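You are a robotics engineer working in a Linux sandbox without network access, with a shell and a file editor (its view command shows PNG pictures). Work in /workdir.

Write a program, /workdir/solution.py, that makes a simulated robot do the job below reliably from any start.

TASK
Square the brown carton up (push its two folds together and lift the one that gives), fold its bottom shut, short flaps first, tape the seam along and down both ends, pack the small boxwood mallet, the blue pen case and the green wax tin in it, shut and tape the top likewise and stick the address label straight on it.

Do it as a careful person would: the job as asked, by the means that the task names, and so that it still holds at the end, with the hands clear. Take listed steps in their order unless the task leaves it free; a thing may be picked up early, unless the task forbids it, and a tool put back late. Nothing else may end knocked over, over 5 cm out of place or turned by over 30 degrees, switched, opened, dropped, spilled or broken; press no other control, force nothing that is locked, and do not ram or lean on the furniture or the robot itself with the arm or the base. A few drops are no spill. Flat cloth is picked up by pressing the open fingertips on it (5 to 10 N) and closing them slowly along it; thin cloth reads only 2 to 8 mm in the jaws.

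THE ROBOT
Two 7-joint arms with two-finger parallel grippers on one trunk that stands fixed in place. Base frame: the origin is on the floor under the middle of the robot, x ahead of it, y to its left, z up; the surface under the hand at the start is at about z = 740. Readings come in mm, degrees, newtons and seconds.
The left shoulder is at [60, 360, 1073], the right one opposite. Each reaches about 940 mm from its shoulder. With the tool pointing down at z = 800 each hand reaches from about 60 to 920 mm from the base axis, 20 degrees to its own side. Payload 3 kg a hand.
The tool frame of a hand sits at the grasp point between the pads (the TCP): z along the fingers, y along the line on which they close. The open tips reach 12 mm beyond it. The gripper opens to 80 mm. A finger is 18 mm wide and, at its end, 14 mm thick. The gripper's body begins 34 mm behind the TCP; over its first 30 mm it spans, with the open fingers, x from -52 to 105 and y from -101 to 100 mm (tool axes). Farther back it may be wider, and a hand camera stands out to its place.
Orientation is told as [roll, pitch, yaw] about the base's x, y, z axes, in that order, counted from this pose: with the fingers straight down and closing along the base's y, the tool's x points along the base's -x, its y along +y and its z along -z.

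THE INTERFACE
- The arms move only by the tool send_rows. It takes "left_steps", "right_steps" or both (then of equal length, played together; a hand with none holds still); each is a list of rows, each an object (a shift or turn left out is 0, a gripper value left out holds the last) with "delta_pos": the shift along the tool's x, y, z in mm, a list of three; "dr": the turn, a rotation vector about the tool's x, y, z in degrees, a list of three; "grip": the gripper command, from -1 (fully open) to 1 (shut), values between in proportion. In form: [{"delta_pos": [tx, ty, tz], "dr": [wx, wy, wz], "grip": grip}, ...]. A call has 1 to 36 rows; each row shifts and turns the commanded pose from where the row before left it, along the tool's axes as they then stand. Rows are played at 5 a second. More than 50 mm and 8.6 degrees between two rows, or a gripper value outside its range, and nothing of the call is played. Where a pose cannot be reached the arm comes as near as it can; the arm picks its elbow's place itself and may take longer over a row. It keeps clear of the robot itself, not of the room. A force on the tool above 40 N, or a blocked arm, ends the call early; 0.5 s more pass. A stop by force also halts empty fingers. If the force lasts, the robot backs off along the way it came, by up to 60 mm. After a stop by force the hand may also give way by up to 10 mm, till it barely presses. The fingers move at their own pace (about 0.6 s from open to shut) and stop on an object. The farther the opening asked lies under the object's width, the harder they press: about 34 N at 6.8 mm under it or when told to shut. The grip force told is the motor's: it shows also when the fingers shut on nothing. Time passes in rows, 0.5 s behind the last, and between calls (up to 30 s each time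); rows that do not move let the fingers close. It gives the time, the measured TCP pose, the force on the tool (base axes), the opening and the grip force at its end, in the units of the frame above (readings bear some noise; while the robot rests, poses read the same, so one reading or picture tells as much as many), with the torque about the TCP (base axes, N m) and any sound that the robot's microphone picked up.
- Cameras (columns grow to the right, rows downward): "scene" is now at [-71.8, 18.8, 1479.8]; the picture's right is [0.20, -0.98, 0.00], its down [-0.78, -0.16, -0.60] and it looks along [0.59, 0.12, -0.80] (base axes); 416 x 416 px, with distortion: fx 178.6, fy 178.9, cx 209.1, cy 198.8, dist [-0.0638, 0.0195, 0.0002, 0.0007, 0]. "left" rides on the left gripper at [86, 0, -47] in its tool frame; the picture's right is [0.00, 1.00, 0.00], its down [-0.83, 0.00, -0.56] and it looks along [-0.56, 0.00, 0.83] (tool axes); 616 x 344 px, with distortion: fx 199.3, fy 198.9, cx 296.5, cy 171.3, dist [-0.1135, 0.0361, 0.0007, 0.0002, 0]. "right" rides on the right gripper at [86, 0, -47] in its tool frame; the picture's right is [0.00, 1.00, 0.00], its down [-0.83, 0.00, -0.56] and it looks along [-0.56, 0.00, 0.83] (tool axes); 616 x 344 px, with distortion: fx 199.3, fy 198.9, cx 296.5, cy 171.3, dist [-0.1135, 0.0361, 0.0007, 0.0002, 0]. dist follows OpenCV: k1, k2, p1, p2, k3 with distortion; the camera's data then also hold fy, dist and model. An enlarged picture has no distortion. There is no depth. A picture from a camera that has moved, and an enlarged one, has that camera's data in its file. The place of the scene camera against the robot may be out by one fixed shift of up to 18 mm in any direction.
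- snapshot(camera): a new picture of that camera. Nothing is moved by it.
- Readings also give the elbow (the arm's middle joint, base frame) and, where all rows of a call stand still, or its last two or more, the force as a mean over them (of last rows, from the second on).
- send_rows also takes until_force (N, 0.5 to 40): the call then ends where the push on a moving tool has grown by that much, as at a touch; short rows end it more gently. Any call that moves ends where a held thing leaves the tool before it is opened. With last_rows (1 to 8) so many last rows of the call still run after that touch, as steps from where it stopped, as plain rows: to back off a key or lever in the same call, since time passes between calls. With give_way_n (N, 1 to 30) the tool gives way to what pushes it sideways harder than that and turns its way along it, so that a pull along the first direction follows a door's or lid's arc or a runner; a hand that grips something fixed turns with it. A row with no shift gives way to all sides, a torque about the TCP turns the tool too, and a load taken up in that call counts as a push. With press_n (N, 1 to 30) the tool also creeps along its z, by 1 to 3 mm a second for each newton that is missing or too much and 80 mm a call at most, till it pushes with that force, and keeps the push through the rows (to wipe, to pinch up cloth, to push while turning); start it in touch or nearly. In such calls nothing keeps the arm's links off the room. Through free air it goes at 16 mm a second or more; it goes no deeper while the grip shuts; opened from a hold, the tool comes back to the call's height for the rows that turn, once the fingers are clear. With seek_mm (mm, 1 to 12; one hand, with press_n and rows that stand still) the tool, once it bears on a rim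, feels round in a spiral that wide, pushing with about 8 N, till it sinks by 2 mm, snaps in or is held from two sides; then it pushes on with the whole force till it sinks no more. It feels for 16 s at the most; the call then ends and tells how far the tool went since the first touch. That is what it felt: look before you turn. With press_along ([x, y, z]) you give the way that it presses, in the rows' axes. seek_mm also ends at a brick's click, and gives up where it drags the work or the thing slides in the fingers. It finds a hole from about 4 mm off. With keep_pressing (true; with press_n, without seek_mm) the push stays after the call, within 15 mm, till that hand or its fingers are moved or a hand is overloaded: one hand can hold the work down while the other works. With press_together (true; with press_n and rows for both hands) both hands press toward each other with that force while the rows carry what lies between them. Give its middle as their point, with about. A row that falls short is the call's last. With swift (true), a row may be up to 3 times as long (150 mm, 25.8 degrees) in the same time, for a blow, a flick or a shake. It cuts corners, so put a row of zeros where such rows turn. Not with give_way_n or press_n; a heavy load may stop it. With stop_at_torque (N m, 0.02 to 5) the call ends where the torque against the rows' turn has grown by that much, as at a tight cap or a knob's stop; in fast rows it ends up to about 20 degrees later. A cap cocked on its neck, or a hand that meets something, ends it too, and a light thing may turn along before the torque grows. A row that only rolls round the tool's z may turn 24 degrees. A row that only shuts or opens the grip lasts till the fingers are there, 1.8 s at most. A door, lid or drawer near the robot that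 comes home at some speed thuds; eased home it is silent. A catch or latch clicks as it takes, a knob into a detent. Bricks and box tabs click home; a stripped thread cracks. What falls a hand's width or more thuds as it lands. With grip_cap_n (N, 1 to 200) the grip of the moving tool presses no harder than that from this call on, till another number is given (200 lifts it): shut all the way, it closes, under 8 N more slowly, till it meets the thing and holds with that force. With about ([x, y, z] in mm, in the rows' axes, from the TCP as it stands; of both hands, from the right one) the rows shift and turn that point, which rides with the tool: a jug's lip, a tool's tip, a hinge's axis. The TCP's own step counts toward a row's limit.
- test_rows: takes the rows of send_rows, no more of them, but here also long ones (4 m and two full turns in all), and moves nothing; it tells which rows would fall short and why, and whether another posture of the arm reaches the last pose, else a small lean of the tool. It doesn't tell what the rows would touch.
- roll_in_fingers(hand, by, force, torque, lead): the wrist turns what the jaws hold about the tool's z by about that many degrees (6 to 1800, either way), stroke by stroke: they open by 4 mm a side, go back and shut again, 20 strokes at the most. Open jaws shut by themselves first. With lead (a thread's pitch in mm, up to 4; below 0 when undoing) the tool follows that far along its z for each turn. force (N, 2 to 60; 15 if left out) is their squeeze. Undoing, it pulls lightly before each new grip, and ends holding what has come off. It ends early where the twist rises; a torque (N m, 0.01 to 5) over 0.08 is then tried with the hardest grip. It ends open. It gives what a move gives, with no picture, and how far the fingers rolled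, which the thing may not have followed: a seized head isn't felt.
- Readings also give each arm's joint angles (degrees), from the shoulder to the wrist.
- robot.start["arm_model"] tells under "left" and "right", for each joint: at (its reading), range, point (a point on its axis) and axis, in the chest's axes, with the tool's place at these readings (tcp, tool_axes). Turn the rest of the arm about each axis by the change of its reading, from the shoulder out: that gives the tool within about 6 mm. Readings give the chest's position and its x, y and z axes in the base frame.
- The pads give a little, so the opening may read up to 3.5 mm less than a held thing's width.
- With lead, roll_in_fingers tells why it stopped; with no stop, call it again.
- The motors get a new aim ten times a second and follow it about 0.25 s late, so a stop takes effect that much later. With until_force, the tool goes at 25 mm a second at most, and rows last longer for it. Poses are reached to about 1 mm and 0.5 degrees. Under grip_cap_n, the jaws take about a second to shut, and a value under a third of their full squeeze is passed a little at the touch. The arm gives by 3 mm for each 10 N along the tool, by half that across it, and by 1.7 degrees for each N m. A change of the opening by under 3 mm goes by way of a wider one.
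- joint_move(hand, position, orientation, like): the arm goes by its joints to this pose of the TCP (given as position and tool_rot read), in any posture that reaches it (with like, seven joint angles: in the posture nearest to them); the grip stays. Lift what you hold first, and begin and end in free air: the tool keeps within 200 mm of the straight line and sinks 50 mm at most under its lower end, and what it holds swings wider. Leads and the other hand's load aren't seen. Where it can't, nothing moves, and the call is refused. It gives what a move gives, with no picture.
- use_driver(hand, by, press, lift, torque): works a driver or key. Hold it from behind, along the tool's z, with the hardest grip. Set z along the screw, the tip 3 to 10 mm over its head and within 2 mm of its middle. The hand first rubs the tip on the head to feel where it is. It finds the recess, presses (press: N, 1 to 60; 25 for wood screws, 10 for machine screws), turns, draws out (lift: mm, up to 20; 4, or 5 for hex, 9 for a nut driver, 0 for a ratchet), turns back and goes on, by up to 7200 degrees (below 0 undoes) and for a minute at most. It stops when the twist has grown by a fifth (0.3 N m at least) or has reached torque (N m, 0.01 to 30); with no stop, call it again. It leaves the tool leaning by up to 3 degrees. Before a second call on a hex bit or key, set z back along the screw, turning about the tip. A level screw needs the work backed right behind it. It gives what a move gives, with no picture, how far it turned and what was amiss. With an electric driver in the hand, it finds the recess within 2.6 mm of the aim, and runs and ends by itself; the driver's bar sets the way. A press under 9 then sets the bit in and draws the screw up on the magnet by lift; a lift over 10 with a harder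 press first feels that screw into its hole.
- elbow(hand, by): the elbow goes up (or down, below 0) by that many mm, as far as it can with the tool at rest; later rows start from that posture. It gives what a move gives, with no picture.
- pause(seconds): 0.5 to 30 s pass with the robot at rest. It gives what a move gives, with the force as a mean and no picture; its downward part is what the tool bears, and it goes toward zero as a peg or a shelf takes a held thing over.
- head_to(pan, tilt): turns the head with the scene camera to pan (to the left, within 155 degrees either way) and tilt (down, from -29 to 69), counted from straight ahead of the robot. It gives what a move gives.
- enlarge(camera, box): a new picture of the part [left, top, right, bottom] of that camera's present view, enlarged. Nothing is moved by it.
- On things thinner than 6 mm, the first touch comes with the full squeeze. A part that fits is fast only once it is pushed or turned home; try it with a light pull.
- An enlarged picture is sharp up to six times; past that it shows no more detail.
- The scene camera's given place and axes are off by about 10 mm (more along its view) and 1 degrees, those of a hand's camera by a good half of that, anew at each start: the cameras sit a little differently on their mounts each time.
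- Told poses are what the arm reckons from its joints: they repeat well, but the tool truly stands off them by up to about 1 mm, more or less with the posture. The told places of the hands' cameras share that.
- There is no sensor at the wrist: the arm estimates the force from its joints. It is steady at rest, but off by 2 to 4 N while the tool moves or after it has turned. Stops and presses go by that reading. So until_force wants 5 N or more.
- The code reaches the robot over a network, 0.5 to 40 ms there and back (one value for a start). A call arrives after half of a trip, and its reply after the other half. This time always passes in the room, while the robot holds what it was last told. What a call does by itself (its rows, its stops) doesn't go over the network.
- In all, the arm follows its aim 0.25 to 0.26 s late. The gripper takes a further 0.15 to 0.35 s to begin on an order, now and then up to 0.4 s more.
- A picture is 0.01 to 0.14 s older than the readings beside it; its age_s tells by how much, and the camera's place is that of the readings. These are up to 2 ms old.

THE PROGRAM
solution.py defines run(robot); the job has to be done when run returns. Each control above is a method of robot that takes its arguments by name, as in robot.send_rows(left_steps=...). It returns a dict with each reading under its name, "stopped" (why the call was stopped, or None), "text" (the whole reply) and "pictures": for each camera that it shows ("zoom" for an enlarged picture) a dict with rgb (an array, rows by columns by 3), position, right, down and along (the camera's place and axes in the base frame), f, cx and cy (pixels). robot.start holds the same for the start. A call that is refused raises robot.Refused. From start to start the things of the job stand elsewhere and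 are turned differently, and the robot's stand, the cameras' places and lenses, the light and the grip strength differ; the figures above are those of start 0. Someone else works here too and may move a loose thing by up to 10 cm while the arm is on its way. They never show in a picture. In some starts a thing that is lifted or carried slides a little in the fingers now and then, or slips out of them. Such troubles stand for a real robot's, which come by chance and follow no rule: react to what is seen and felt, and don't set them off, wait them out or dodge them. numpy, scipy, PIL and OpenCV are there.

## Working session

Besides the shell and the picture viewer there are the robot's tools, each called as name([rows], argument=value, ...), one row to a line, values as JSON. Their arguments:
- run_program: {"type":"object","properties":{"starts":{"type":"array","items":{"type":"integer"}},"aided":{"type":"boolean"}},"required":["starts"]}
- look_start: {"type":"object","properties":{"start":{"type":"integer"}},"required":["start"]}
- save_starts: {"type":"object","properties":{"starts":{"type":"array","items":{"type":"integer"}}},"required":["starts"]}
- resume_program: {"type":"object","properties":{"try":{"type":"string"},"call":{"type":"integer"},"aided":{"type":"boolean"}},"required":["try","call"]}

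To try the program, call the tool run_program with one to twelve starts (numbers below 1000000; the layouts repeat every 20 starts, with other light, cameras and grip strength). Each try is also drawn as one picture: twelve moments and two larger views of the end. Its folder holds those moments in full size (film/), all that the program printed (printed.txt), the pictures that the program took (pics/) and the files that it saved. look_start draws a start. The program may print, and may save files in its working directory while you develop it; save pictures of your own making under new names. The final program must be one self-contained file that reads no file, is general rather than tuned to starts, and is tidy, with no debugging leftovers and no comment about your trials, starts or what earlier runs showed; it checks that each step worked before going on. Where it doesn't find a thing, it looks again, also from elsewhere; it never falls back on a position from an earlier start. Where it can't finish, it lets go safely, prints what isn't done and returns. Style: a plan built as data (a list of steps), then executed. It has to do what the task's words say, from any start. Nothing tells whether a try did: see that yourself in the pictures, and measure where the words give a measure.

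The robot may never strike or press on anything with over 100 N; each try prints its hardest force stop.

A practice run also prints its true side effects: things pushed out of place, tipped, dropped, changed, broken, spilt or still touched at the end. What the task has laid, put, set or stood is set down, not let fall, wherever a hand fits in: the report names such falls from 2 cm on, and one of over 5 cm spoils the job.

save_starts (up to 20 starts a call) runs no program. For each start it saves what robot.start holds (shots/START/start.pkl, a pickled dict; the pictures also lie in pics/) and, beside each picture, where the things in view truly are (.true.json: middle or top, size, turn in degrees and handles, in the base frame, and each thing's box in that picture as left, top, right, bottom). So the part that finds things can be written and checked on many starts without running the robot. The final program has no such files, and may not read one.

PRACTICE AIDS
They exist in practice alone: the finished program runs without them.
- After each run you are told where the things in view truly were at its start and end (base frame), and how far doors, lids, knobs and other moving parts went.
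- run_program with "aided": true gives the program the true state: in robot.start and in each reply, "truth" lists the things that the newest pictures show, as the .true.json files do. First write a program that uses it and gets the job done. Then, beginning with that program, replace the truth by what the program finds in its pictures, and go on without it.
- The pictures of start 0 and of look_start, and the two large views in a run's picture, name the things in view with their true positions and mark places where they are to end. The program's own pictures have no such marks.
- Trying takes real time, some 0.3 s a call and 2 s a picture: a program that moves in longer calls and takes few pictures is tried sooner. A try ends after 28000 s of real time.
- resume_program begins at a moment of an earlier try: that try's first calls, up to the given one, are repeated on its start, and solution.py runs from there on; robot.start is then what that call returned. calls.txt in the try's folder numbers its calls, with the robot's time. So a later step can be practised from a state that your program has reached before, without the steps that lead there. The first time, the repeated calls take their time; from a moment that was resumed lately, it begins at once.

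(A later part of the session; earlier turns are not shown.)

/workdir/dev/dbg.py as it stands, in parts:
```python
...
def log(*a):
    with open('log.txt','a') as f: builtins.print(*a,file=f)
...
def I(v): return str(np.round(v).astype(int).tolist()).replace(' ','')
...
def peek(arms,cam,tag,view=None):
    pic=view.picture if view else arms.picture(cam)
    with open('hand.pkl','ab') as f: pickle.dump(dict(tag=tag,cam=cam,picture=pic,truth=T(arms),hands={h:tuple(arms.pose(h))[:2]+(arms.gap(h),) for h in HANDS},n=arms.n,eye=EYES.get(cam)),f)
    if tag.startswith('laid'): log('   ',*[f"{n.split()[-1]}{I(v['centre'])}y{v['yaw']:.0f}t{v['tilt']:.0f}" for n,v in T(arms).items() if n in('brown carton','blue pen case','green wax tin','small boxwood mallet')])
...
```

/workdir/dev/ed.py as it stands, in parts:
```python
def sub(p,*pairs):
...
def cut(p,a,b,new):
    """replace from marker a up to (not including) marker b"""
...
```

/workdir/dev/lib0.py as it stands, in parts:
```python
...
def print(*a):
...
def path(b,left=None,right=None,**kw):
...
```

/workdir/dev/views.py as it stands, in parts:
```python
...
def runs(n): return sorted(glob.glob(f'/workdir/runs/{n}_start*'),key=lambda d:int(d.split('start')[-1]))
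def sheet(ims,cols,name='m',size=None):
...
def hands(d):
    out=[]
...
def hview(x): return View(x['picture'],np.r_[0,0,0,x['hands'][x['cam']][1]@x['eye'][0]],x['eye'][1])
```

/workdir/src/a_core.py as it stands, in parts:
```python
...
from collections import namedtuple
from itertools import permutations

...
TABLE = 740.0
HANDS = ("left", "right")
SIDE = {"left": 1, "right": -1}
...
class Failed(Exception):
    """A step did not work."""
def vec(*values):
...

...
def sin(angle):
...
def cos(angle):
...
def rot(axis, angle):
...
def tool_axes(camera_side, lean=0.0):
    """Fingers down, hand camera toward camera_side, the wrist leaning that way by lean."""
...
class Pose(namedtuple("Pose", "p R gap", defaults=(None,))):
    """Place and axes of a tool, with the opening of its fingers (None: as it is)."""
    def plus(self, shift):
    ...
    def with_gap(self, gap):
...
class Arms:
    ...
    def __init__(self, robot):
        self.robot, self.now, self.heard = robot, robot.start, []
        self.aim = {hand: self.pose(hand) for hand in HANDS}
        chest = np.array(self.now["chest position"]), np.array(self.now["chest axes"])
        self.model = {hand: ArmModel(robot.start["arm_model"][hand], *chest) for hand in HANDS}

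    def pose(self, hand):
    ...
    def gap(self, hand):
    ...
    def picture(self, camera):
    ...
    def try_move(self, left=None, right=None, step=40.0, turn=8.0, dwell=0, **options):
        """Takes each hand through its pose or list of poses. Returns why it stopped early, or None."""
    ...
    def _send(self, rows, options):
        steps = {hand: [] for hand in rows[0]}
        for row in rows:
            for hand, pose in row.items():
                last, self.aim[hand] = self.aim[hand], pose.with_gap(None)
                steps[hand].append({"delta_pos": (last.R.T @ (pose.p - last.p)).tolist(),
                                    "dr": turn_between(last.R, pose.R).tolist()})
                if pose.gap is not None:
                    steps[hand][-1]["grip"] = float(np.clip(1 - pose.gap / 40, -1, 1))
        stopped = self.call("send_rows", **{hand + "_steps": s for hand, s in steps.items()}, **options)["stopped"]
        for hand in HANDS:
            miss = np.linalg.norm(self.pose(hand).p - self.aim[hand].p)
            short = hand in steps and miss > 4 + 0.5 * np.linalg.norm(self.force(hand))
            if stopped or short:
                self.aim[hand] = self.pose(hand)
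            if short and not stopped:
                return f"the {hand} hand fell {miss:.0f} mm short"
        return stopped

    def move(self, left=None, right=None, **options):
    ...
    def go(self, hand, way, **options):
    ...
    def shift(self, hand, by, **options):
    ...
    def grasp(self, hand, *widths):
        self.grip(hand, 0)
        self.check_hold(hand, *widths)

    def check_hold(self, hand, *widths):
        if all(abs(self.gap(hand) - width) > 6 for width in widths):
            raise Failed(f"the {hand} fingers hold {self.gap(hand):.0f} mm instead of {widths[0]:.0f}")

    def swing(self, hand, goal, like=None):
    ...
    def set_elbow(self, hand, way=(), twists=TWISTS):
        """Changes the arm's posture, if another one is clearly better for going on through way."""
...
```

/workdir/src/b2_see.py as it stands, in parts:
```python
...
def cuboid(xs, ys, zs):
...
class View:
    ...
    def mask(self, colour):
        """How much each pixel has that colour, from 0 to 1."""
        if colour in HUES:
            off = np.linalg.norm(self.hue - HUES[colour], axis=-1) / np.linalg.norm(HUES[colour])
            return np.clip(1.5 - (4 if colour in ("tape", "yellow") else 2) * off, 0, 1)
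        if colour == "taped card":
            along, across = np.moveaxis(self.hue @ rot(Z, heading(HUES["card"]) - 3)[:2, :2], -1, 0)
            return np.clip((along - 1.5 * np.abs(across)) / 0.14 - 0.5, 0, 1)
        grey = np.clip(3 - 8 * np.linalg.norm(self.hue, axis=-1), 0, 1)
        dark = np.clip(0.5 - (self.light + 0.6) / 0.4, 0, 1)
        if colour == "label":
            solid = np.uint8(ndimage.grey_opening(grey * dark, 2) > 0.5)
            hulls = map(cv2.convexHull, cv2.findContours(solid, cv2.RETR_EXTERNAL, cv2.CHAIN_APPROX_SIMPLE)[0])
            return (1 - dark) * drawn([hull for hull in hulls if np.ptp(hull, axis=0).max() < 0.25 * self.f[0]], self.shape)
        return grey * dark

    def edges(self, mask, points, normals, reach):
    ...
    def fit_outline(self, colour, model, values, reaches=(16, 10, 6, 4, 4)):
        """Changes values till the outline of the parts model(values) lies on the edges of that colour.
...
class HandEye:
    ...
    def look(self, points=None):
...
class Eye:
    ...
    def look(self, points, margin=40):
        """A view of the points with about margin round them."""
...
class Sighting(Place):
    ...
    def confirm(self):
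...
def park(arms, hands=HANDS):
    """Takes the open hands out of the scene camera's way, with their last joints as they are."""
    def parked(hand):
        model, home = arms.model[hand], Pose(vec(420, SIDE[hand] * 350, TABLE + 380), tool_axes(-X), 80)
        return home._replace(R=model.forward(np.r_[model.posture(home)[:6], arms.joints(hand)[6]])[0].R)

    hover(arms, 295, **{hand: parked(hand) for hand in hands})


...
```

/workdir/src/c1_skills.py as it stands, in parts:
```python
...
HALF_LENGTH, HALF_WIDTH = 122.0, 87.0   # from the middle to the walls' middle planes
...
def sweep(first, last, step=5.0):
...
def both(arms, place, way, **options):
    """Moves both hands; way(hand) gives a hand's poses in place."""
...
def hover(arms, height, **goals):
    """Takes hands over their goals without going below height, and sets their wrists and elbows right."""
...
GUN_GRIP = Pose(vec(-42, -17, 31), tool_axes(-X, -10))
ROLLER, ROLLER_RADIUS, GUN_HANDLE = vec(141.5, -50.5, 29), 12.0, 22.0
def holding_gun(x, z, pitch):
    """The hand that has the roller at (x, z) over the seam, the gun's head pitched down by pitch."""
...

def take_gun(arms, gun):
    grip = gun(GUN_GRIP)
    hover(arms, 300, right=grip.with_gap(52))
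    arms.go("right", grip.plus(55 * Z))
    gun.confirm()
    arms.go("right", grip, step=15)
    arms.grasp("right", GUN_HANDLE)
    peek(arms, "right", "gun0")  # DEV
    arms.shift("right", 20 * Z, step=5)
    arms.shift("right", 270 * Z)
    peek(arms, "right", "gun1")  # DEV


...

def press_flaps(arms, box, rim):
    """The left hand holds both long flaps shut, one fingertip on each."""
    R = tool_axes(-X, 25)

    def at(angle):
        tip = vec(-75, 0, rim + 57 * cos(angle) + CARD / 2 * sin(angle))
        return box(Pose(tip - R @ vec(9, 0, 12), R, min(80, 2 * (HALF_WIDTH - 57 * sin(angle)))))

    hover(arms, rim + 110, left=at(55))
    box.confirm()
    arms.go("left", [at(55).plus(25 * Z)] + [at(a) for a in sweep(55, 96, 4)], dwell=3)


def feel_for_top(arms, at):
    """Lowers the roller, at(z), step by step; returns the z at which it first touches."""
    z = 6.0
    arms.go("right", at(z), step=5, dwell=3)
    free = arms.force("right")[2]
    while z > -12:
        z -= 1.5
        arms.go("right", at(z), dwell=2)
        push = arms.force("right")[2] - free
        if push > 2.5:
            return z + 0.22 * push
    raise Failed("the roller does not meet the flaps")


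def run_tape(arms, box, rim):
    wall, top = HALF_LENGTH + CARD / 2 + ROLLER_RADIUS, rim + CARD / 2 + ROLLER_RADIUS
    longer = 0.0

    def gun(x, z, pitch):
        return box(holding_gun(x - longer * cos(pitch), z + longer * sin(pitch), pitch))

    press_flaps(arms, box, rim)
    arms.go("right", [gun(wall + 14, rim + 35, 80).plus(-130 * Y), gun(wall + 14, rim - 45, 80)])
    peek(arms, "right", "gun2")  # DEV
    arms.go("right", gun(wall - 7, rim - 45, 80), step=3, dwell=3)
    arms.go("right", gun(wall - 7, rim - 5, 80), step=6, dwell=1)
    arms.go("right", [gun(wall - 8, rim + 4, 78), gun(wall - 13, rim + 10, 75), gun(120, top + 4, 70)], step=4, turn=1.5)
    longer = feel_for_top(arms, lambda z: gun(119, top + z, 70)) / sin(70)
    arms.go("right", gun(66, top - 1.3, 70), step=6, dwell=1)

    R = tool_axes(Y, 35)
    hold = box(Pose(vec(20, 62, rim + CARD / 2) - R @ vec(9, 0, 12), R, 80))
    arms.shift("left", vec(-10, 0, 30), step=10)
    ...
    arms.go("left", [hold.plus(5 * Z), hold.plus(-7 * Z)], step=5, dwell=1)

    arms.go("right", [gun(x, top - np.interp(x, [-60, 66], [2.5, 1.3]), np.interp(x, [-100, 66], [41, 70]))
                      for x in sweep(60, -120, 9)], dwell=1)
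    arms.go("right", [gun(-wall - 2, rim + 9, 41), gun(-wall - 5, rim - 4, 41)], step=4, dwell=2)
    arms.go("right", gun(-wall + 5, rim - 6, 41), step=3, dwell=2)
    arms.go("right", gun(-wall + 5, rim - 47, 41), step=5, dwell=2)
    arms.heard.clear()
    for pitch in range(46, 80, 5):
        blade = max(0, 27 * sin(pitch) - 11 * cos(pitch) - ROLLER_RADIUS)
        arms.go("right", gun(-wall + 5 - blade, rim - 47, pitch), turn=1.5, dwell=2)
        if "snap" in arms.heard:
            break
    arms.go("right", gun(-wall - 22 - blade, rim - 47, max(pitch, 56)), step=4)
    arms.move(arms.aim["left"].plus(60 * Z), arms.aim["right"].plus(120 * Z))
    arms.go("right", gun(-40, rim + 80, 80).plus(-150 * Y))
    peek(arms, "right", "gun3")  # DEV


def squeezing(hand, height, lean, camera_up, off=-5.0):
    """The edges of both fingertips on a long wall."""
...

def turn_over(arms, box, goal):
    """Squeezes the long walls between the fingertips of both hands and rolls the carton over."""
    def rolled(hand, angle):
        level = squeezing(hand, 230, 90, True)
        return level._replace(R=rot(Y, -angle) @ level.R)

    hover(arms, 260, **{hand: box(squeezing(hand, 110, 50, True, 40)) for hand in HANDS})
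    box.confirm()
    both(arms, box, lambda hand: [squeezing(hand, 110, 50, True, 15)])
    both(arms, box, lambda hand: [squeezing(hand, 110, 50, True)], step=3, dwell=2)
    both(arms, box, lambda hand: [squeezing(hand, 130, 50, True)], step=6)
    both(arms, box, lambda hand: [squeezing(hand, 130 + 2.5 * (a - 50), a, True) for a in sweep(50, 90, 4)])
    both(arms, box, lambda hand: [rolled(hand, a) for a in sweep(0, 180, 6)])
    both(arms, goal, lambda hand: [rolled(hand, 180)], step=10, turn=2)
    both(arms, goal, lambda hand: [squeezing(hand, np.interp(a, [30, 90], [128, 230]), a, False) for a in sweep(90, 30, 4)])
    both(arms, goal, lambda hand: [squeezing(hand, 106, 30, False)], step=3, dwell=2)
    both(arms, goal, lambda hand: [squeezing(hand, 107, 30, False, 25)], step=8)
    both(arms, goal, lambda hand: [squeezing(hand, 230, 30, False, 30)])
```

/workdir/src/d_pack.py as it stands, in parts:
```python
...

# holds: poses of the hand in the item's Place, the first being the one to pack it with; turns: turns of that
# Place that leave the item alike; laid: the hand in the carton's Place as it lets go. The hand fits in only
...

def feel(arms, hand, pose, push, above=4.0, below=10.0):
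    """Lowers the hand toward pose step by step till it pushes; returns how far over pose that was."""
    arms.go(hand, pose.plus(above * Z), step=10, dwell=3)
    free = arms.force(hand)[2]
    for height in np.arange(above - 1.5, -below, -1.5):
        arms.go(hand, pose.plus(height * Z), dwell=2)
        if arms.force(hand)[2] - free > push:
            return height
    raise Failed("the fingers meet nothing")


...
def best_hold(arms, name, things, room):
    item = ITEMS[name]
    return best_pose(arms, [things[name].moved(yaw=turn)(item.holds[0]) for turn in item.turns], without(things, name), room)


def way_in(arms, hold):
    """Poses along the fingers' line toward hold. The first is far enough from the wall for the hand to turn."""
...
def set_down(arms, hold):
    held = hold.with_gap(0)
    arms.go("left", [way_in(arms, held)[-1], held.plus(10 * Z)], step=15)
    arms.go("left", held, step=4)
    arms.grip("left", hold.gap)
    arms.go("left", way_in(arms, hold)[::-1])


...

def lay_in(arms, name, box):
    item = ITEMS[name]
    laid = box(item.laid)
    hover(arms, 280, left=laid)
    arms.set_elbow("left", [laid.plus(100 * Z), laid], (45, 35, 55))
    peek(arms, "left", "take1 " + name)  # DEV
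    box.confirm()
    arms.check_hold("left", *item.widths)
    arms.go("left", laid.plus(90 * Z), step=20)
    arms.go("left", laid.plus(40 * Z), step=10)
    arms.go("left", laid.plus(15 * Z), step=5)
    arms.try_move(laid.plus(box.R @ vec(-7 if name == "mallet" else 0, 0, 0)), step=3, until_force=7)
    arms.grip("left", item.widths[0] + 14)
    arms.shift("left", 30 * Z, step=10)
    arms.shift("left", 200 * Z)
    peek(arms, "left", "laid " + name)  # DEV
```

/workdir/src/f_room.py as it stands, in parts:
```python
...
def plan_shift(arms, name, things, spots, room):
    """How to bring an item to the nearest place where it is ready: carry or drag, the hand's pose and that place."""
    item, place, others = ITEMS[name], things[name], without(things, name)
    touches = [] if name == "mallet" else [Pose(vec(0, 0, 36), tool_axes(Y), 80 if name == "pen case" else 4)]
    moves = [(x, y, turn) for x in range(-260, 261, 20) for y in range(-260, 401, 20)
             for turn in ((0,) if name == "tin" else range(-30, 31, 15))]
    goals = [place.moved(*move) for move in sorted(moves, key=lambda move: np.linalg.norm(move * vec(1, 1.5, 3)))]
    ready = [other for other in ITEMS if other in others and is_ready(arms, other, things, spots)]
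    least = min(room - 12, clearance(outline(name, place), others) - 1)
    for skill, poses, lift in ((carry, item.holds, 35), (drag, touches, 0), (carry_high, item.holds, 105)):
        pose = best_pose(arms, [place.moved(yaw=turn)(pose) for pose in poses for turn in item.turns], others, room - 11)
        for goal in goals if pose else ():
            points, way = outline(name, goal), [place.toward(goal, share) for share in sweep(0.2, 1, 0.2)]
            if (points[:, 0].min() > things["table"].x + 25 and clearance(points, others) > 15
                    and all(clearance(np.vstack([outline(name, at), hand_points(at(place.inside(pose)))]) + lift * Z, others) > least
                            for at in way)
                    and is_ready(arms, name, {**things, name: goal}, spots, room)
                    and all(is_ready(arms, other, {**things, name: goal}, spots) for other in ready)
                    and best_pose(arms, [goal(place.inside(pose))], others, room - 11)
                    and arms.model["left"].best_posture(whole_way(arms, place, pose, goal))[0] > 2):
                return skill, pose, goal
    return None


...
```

View /workdir/view/a.png

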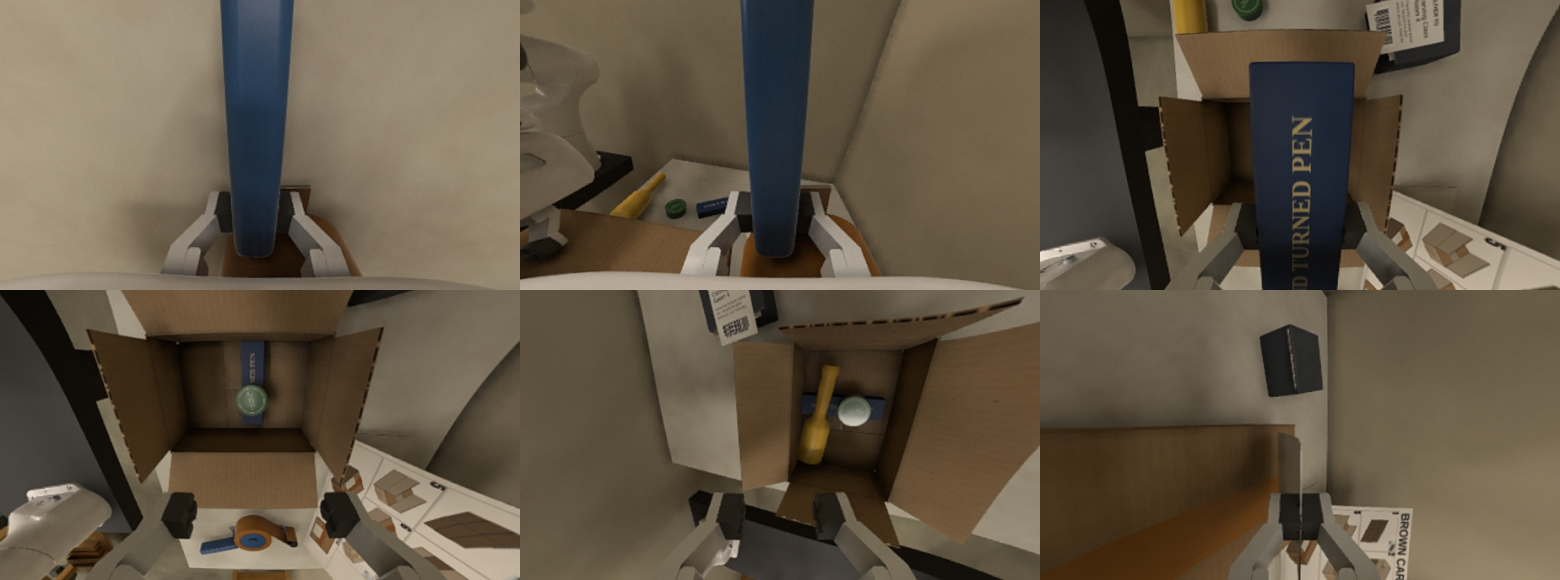

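```bash
cd /workdir && cat > /tmp/g1.py <<'E'
import sys; sys.path.insert(0,'/workdir/dev')
from views import *
HANDLE=np.vstack([cuboid((-140,-22),(-28,-6),(22,36)),cuboid((-140,-24),(-24,-10),(44,))])
def grip(v): return Pose(GUN_GRIP.p+v[:3], rot(Y,v[3])@rot(Z,v[4])@GUN_GRIP.R)
for d in runs('059'):
    o=[]
    for x in hands(d):
        if x['tag'][:3]!='gun': continue
        v=hview(x); p,R,_=x['hands']['right']
        val,sh=v.fit_outline('blue',lambda u:[p+(HANDLE-grip(u).p)@grip(u).R@R.T],np.zeros(5))
        if x['tag']=='gun0': ref=val; o.append(f'\n  {val.round(1)} {sh:.2f}')
        else: o.append(f'{(val-ref)[[0,2,3]].round(1)} {sh:.2f}')
    if o: print(d[-1],*o)
E
python3 /tmp/g1.py
```

```text
0 
  [-2.2 -0.3 -7.8  2.3 -0. ] 0.81 [ 0.   0.1 -0.2] 0.83 [-4.7  0.2 -0.1] 0.81 [-3.3  0.3 -0.1] 0.76 
  [-2.8 -0.4 -9.3  2.2  0.2] 0.85 [-0.   0.2 -0.3] 0.86 [-0.3 -0.   0.1] 0.83 [-2.9  0.1  0.1] 0.79
1 
  [-0.2  0.7 -6.7  2.3 -0. ] 0.81 [-0.7  0.3 -0.5] 0.84 [ 0.2 -0.4 -0.3] 0.80 [-0.5  0.1 -0.5] 0.78
2 
  [ 0.3  1.1 -2.  -2.5 -0.3] 0.99 [ 6.4 -3.2  2.2] 0.91 [-1.4 -5.9  4. ] 0.81 [-2.  -5.7  4. ] 0.79
5 
  [12.1 -0.4 -7.1  3.7 -0.2] 0.88 [-11.9  -0.7  -0.8] 0.85 [-12.7  -0.2  -0.8] 0.84 [ 0.5 -1.2  3.4] 0.75 
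  [ 0.4 -0.4 -7.2  3.  -0.2] 0.85 [-1.1 -0.7 -0. ] 0.85 [-1.3 -0.9  0.2] 0.84 [ 8.3  1.5 -0.8] 0.89
8 
  [-1.8  0.7 -8.3  2.8  0.1] 0.87 [-0.1  0.1 -0.4] 0.90 [-0.  -0.4 -0.2] 0.85 [-0.6  0.2 -0.4] 0.82 
  [-2.1  0.9 -8.9  2.8  0.5] 0.88 [-0.   0.7 -0.4] 0.90 [ 0.3 -0.6  0.1] 0.85 [-1.9 -0.  -0.4] 0.82
```

```bash
cd /workdir && cat > /tmp/g2.py <<'E'
import sys; sys.path.insert(0,'/workdir/dev')
from views import *
ims=[]
for d in runs('059'):
    o=[]
    for x in hands(d):
        if x['tag'][:3]!='gun': continue
        p,R,_=x['hands']['right']; t=x['truth'].get('blue tape gun')
        o.append(str((GUN_GRIP.R@((t['centre']-p)@R)+GUN_GRIP.p)[[0,2]].round(0)) if t else '-')
    if o: print(d[-1],*o)
for s,k in((5,0),(5,3),(2,0),(2,2),(0,2),(8,3)):
    x=[x for x in hands(f'runs/059_start{s}') if x['tag'][:3]=='gun'][k]; v=hview(x)
    ims.append(np.hstack([v.picture['rgb'][:,220:390],np.dstack([255*np.clip((v.hue[...,1]-v.hue[...,0])/1.0,0,1)[:,240:370]]*3)]))
sheet(ims,6,'a',260)
E
python3 /tmp/g2.py
```

```text
0 [ 0. 28.] [ 0. 28.] [ 1. 29.] [ 2. 28.] [-1. 30.] [-1. 30.] [-1. 30.] [-0. 30.]
1 [-0. 28.] [-1. 28.] [-0. 29.] [ 1. 28.]
2 [ 1. 29.] [ 1. 29.] [ 1. 29.] [ 2. 29.]
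5 [-1. 29.] [-1. 29.] [-1. 28.] [-0. 28.] [ 0. 29.] [ 1. 29.] [-0. 28.] [ 1. 29.]
8 [-1. 29.] [-1. 29.] [-1. 29.] [-0. 29.] [-1. 29.] [-1. 29.] [-2. 29.] [-1. 29.]
```

View /workdir/view/a.png

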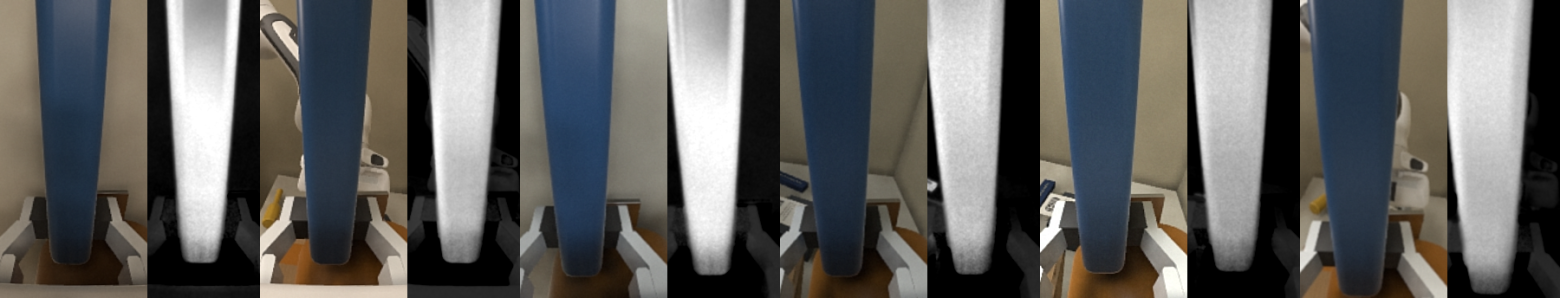

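```bash
cd /workdir && python3 - <<'E'
import sys; sys.path.insert(0,'dev')
from ed import *
sub('src/a_core.py',('self.robot, self.now, self.heard = robot, robot.start, []','self.robot, self.now, self.heard, self.holding = robot, robot.start, [], set()'),
('''                    steps[hand][-1]["grip"] = float(np.clip(1 - pose.gap / 40, -1, 1))
''','''                    steps[hand][-1]["grip"] = float(np.clip(1 - pose.gap / 40, -1, 1))
                if pose.gap:
                    self.holding.discard(hand)
'''),('''        for hand in HANDS:
            miss =''','''        self.holding -= {hand for hand in HANDS if f"({hand} hand): the held thing left" in (stopped or "")}
        for hand in HANDS:
            miss ='''),('miss > 4 + 0.5','miss > 8 + 0.5'),
('''        self.grip(hand, 0)
        self.check_hold(hand, *widths)''','''        self.grip(hand, 0)
        self.holding.add(hand)
        self.check_hold(hand, *widths)'''),
('''for width in widths):
            raise''','''for width in widths):
            self.holding.discard(hand)
            raise'''))
sub('src/b2_see.py',('''    """Takes the open hands out of the scene camera's way, with their last joints as they are."""''','''    """Takes the hands out of the scene camera's way, with their last joints as they are."""'''),
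('''tool_axes(-X), 80)
        return home''','''tool_axes(-X), 0 if hand in arms.holding else 80)
        return home'''),
('''        return grey * dark
''','''        return grey * (dark if colour == "dark" else 1 - dark)
'''))

# --- gun
cut('src/c1_skills.py','def take_gun','def press_flaps','''def take_gun(arms, gun, grip):
    hover(arms, 300, right=grip.with_gap(52))
    arms.go("right", grip.plus(55 * Z))
    gun.confirm()
    arms.go("right", grip, step=15)
    arms.grasp("right", GUN_HANDLE)
    arms.shift("right", 20 * Z, step=5)


def handle_in_view(eye):
    """Two widths of the held gun's handle and the row where it ends, in pixels; they change if it slides."""
    hue = eye.look().hue[:, 200:400]
    widths = np.clip((hue[..., 1] - hue[..., 0]) / 0.2 - 1.2, 0, 1).sum(axis=1)
    return vec(np.median(widths[10:50]), np.median(widths[160:200]), np.sum(np.clip(widths[200:] / 30, 0, 1)))


def set_gun_down(arms, grip):
    arms.go("right", grip.plus(25 * Z))
    arms.try_move(right=grip, step=4, until_force=12)
    arms.grip("right", 52)
    arms.shift("right", 200 * Z)


''')
sub('src/c1_skills.py',('''    z = 6.0
''','''    z = 7.5
'''),('''    raise Failed("the roller does not meet the flaps")''','''    return z'''),
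('''def run_tape(arms, box, rim):''','''def run_tape(arms, box, rim, check_grip):'''),
('''    press_flaps(arms, box, rim)
    arms.go("right", [gun(wall + 14, rim + 35, 80).plus(-130 * Y), gun(wall + 14, rim - 45, 80)])
    peek(arms, "right", "gun2")  # DEV
''','''    arms.go("right", [gun(wall + 14, rim + 35, 80).plus(-130 * Y), gun(wall + 14, rim - 45, 80)])
    check_grip()
'''),
('''    for pitch in range(46, 80, 5):
        blade = max(0, 27 * sin(pitch) - 11 * cos(pitch) - ROLLER_RADIUS)
        arms.go("right", gun(-wall + 5 - blade, rim - 47, pitch), turn=1.5, dwell=2)''','''    for push, pitch in product((5, 9), range(46, 70, 5)):
        blade = max(0, 27 * sin(pitch) - 11 * cos(pitch) - ROLLER_RADIUS)
        arms.go("right", gun(-wall + push - blade, rim - 47, pitch), turn=1.5, dwell=2)'''),
('''    arms.move(arms.aim["left"].plus(60 * Z), arms.aim["right"].plus(120 * Z))
    arms.go("right", gun(-40, rim + 80, 80).plus(-150 * Y))
    peek(arms, "right", "gun3")  # DEV
''','''

def tape_seam(arms, box, rim, gun, home, eye):
    """Takes the gun, tapes the seam and lays the gun down at home. With an eye, it minds how the gun sits."""
    def check_grip():
        log('  handle', I(handle_in_view(eye) - handle) if eye else '')  # DEV
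        if eye and np.any(np.abs(handle_in_view(eye) - handle) > (8, 6, 12)):
            raise Failed("the gun has slid in the fingers")

    press_flaps(arms, box, rim)
    take_gun(arms, gun, gun(GUN_GRIP))
    handle = eye and handle_in_view(eye)
    try:
        arms.shift("right", (rim + 70) * Z)
        run_tape(arms, box, rim, check_grip)
    finally:
        if "right" in arms.holding:
            arms.move(arms.aim["left"].plus(60 * Z), arms.aim["right"].plus(100 * Z))
            arms.go("right", [box(holding_gun(-40, rim + 55, 80)).plus(-150 * Y), home(GUN_GRIP).plus((rim + 90) * Z)])
            set_gun_down(arms, home(GUN_GRIP))
'''),
('''def turn_over(arms, box, goal):''','''def move_box(arms, box, rim, spread, way):
    """Carries the carton through the Places of way: by its long flaps if they are spread, else by its walls."""
    def taking(hand):
        if not spread:
            return [squeezing(hand, rim - 15, 25, False, off) for off in (25, 4, -5)]
        R = rot(X, -50 * SIDE[hand]) @ tool_axes(-X)
        return [Pose(vec(0, SIDE[hand] * HALF_WIDTH, rim) - reach * R[:, 2], R, gap) for reach, gap in ((125, 50), (72, 50), (72, 0))]

    hover(arms, rim + 110, **{hand: box(taking(hand)[0]) for hand in HANDS})
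    box.confirm()
    both(arms, box, lambda hand: taking(hand)[:1])
    both(arms, box, taking, step=6, dwell=4)
    arms.move(*([place(taking(hand)[-1].plus(7 * Z)) for place in way] for hand in HANDS), step=8, turn=2)
    both(arms, way[-1], lambda hand: taking(hand)[-1:], step=3, dwell=2)
    both(arms, way[-1], lambda hand: taking(hand)[1:2], step=6, dwell=3)
    both(arms, way[-1], lambda hand: taking(hand)[:1], step=12)


def turn_over(arms, box, goal):'''))
cut('src/c1_skills.py','''    both(arms, box, lambda hand: [squeezing(hand, 130, 50, True)], step=6)''','''    both(arms, goal, lambda hand: [squeezing(hand, 107''','''    try:
        both(arms, box, lambda hand: [squeezing(hand, 130, 50, True)], step=6)
        both(arms, box, lambda hand: [squeezing(hand, 130 + 2.5 * (a - 50), a, True) for a in sweep(50, 90, 4)])
        both(arms, goal, lambda hand: [rolled(hand, 0)], step=10, turn=2)
        both(arms, goal, lambda hand: [rolled(hand, a) for a in sweep(0, 180, 6)])
        both(arms, goal, lambda hand: [squeezing(hand, np.interp(a, [30, 90], [128, 230]), a, False) for a in sweep(90, 30, 4)])
        both(arms, goal, lambda hand: [squeezing(hand, 106, 30, False)], step=3, dwell=2)
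    except Failed:
        down = max(0, arms.aim["left"].p[2] - TABLE - 115)
        arms.try_move(*(arms.aim[hand].plus(-down * Z) for hand in HANDS), step=5, until_force=8)
        raise
''')
sub('src/a_core.py',('import permutations','import permutations, product'))

# --- packing
cut('src/d_pack.py','# holds: poses of','def feel','''def on_mallet(x, axis_height, roll, lean, gap):
    R = rot(X, roll) @ tool_axes(X, lean)
    return Pose(vec(x, 0, axis_height) - 3.5 * R[:, 2], R, gap)


# holds: poses of the hand in the item's Place to pack it with; more_holds: others that will do to shift it;
# turns: turns of that Place that leave the item alike; laid: the hand in the carton's Place as it lets go. The hand
# fits in only along the carton, so the pen case goes in crosswise with the tin on it, and the mallet beside them.
Item = namedtuple("Item", "widths holds more_holds turns laid")
ITEMS = {
    "pen case": Item((40, 24), [Pose(vec(0, 0, 20), tool_axes(X, -23), 66)],
                     [Pose(vec(x, 0, 20), tool_axes(X, lean), 66) for x in (0, -25, 25) for lean in (-12, 0)], (0, 180),
                     Pose(vec(14, 8, 38), tool_axes(Y, -23))),
    "tin": Item((55,), [Pose(vec(0, 0, 20), tool_axes(X, -5), 80)], [Pose(vec(0, 0, 20), tool_axes(X, -20), 80)],
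                range(0, 360, 20), Pose(vec(14, -14, 53), tool_axes(Y, -9))),
    "mallet": Item((51, 23), [on_mallet(-34, 26.5, roll, 0, 70) for roll in (0, 16, -16)],
                   [on_mallet(20, 25, roll, 6, 44) for roll in (0, 22)] + [on_mallet(-34, 27, 12, -12, 70)], (0,),
                   Pose(vec(-42, 44, 52), rot(X, 24) @ tool_axes(X, -3))),
}


''')
sub('src/d_pack.py',('(item.holds[0]) for turn in item.turns]','(hold) for hold in item.holds for turn in item.turns]'))
s=open('src/d_pack.py').read(); s=s[:s.index('def lay_in')]+'''def lay_in(arms, name, box):
    item = ITEMS[name]
    laid = box(item.laid)
    hover(arms, 240, left=laid)
    arms.set_elbow("left", [laid.plus(100 * Z), laid], (45, 35, 55))
    box.confirm()
    arms.go("left", laid.plus(90 * Z), step=20)
    arms.go("left", laid.plus(40 * Z), step=10)
    arms.go("left", laid.plus(20 * Z), step=5)
    arms.try_move(laid, step=3, until_force=7)
    arms.check_hold("left", *item.widths)
    arms.grip("left", arms.gap("left") + 13)
    arms.shift("left", 30 * Z, step=10)
    arms.shift("left", 200 * Z)
    peek(arms, "left", "laid " + name)  # DEV


def put_back(arms, hold):
    way = way_in(arms, hold.with_gap(0))
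    hover(arms, 240, left=way[0])
    arms.go("left", way)
    set_down(arms, hold)
'''
open('src/d_pack.py','w').write(s)
sub('src/d_pack.py',('''    arms.go("left", held, step=4)
''','''    arms.try_move(held, step=4, until_force=10)
'''))
sub('src/f_room.py',('((carry, item.holds, 35), (drag, touches, 0), (carry_high, item.holds, 105))','((carry, holds, 35), (carry_high, holds, 105), (drag, touches, 0))'),
('    touches = []','    holds = item.holds + item.more_holds\n    touches = []'))
E
sed -n '/^def lay_label/,/box.confirm/p' src/e_label.py | head -3; cat dev/resume
```

```text
def lay_label(arms, box, grasp):
    """Lays the label from its far end, has the right hand press that end and draws the fingers off."""
    def at(x, z, pitch, gap=None):
#!/usr/bin/env python3
"""dev/resume TRY 'part of step title' ['part of last title'] [extra file]: builds solution.py that goes on from that step; prints the call number"""
import sys,pickle,subprocess,numpy as np
np.set_printoptions(threshold=10**9,legacy='1.25')
d='/workdir/runs/'+sys.argv[1]; S=[]
with open(d+'/state.pkl','rb') as f:
    while True:
        try: S.append(pickle.load(f))
        except EOFError: break
s=[x for x in S if sys.argv[2] in x['title']][0]
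import base64,zlib
code=f'''
import base64,zlib
_S=pickle.loads(zlib.decompress(base64.b64decode({base64.b64encode(zlib.compress(pickle.dumps(s)))!r})))
_ji=Job.__init__
def _live(v):
    if isinstance(v,tuple) and v and v[0]=='P': return Place(*v[1:])
    if isinstance(v,tuple) and v and v[0]=='S': return Spots(*map(_live,v[1:]))
    if isinstance(v,dict): return {{k:_live(x) for k,x in v.items()}}
    return v
def ji(self,robot):
    _ji(self,robot); self.arms.n=_S['n']; vars(self).update(_live(_S['state']))
    self.eye=Eye(self.arms); self.eye.error,self.eye.table_colour=_S['error'],_S['colour']; self.eyes={{'scene':self.eye}}
    for h in HANDS:
        e=self.eyes[h]=HandEye.__new__(HandEye); e.arms,e.hand=self.arms,h; e.shift,e.table_colour=EYES[h]=_S['eyes'][h]
Job.__init__=ji
_t=[p[0] for p in PLAN]
PLAN[:]=PLAN[_t.index(_S['title']):[i for i,t in enumerate(_t) if {(sys.argv[3] if len(sys.argv)>3 else '')!r} in t][-1]+1]
'''
open('/tmp/resume.py','w').write(code)
subprocess.run(['/workdir/dev/mk','/tmp/resume.py',*sys.argv[4:]])
print('call',s['n'])
```

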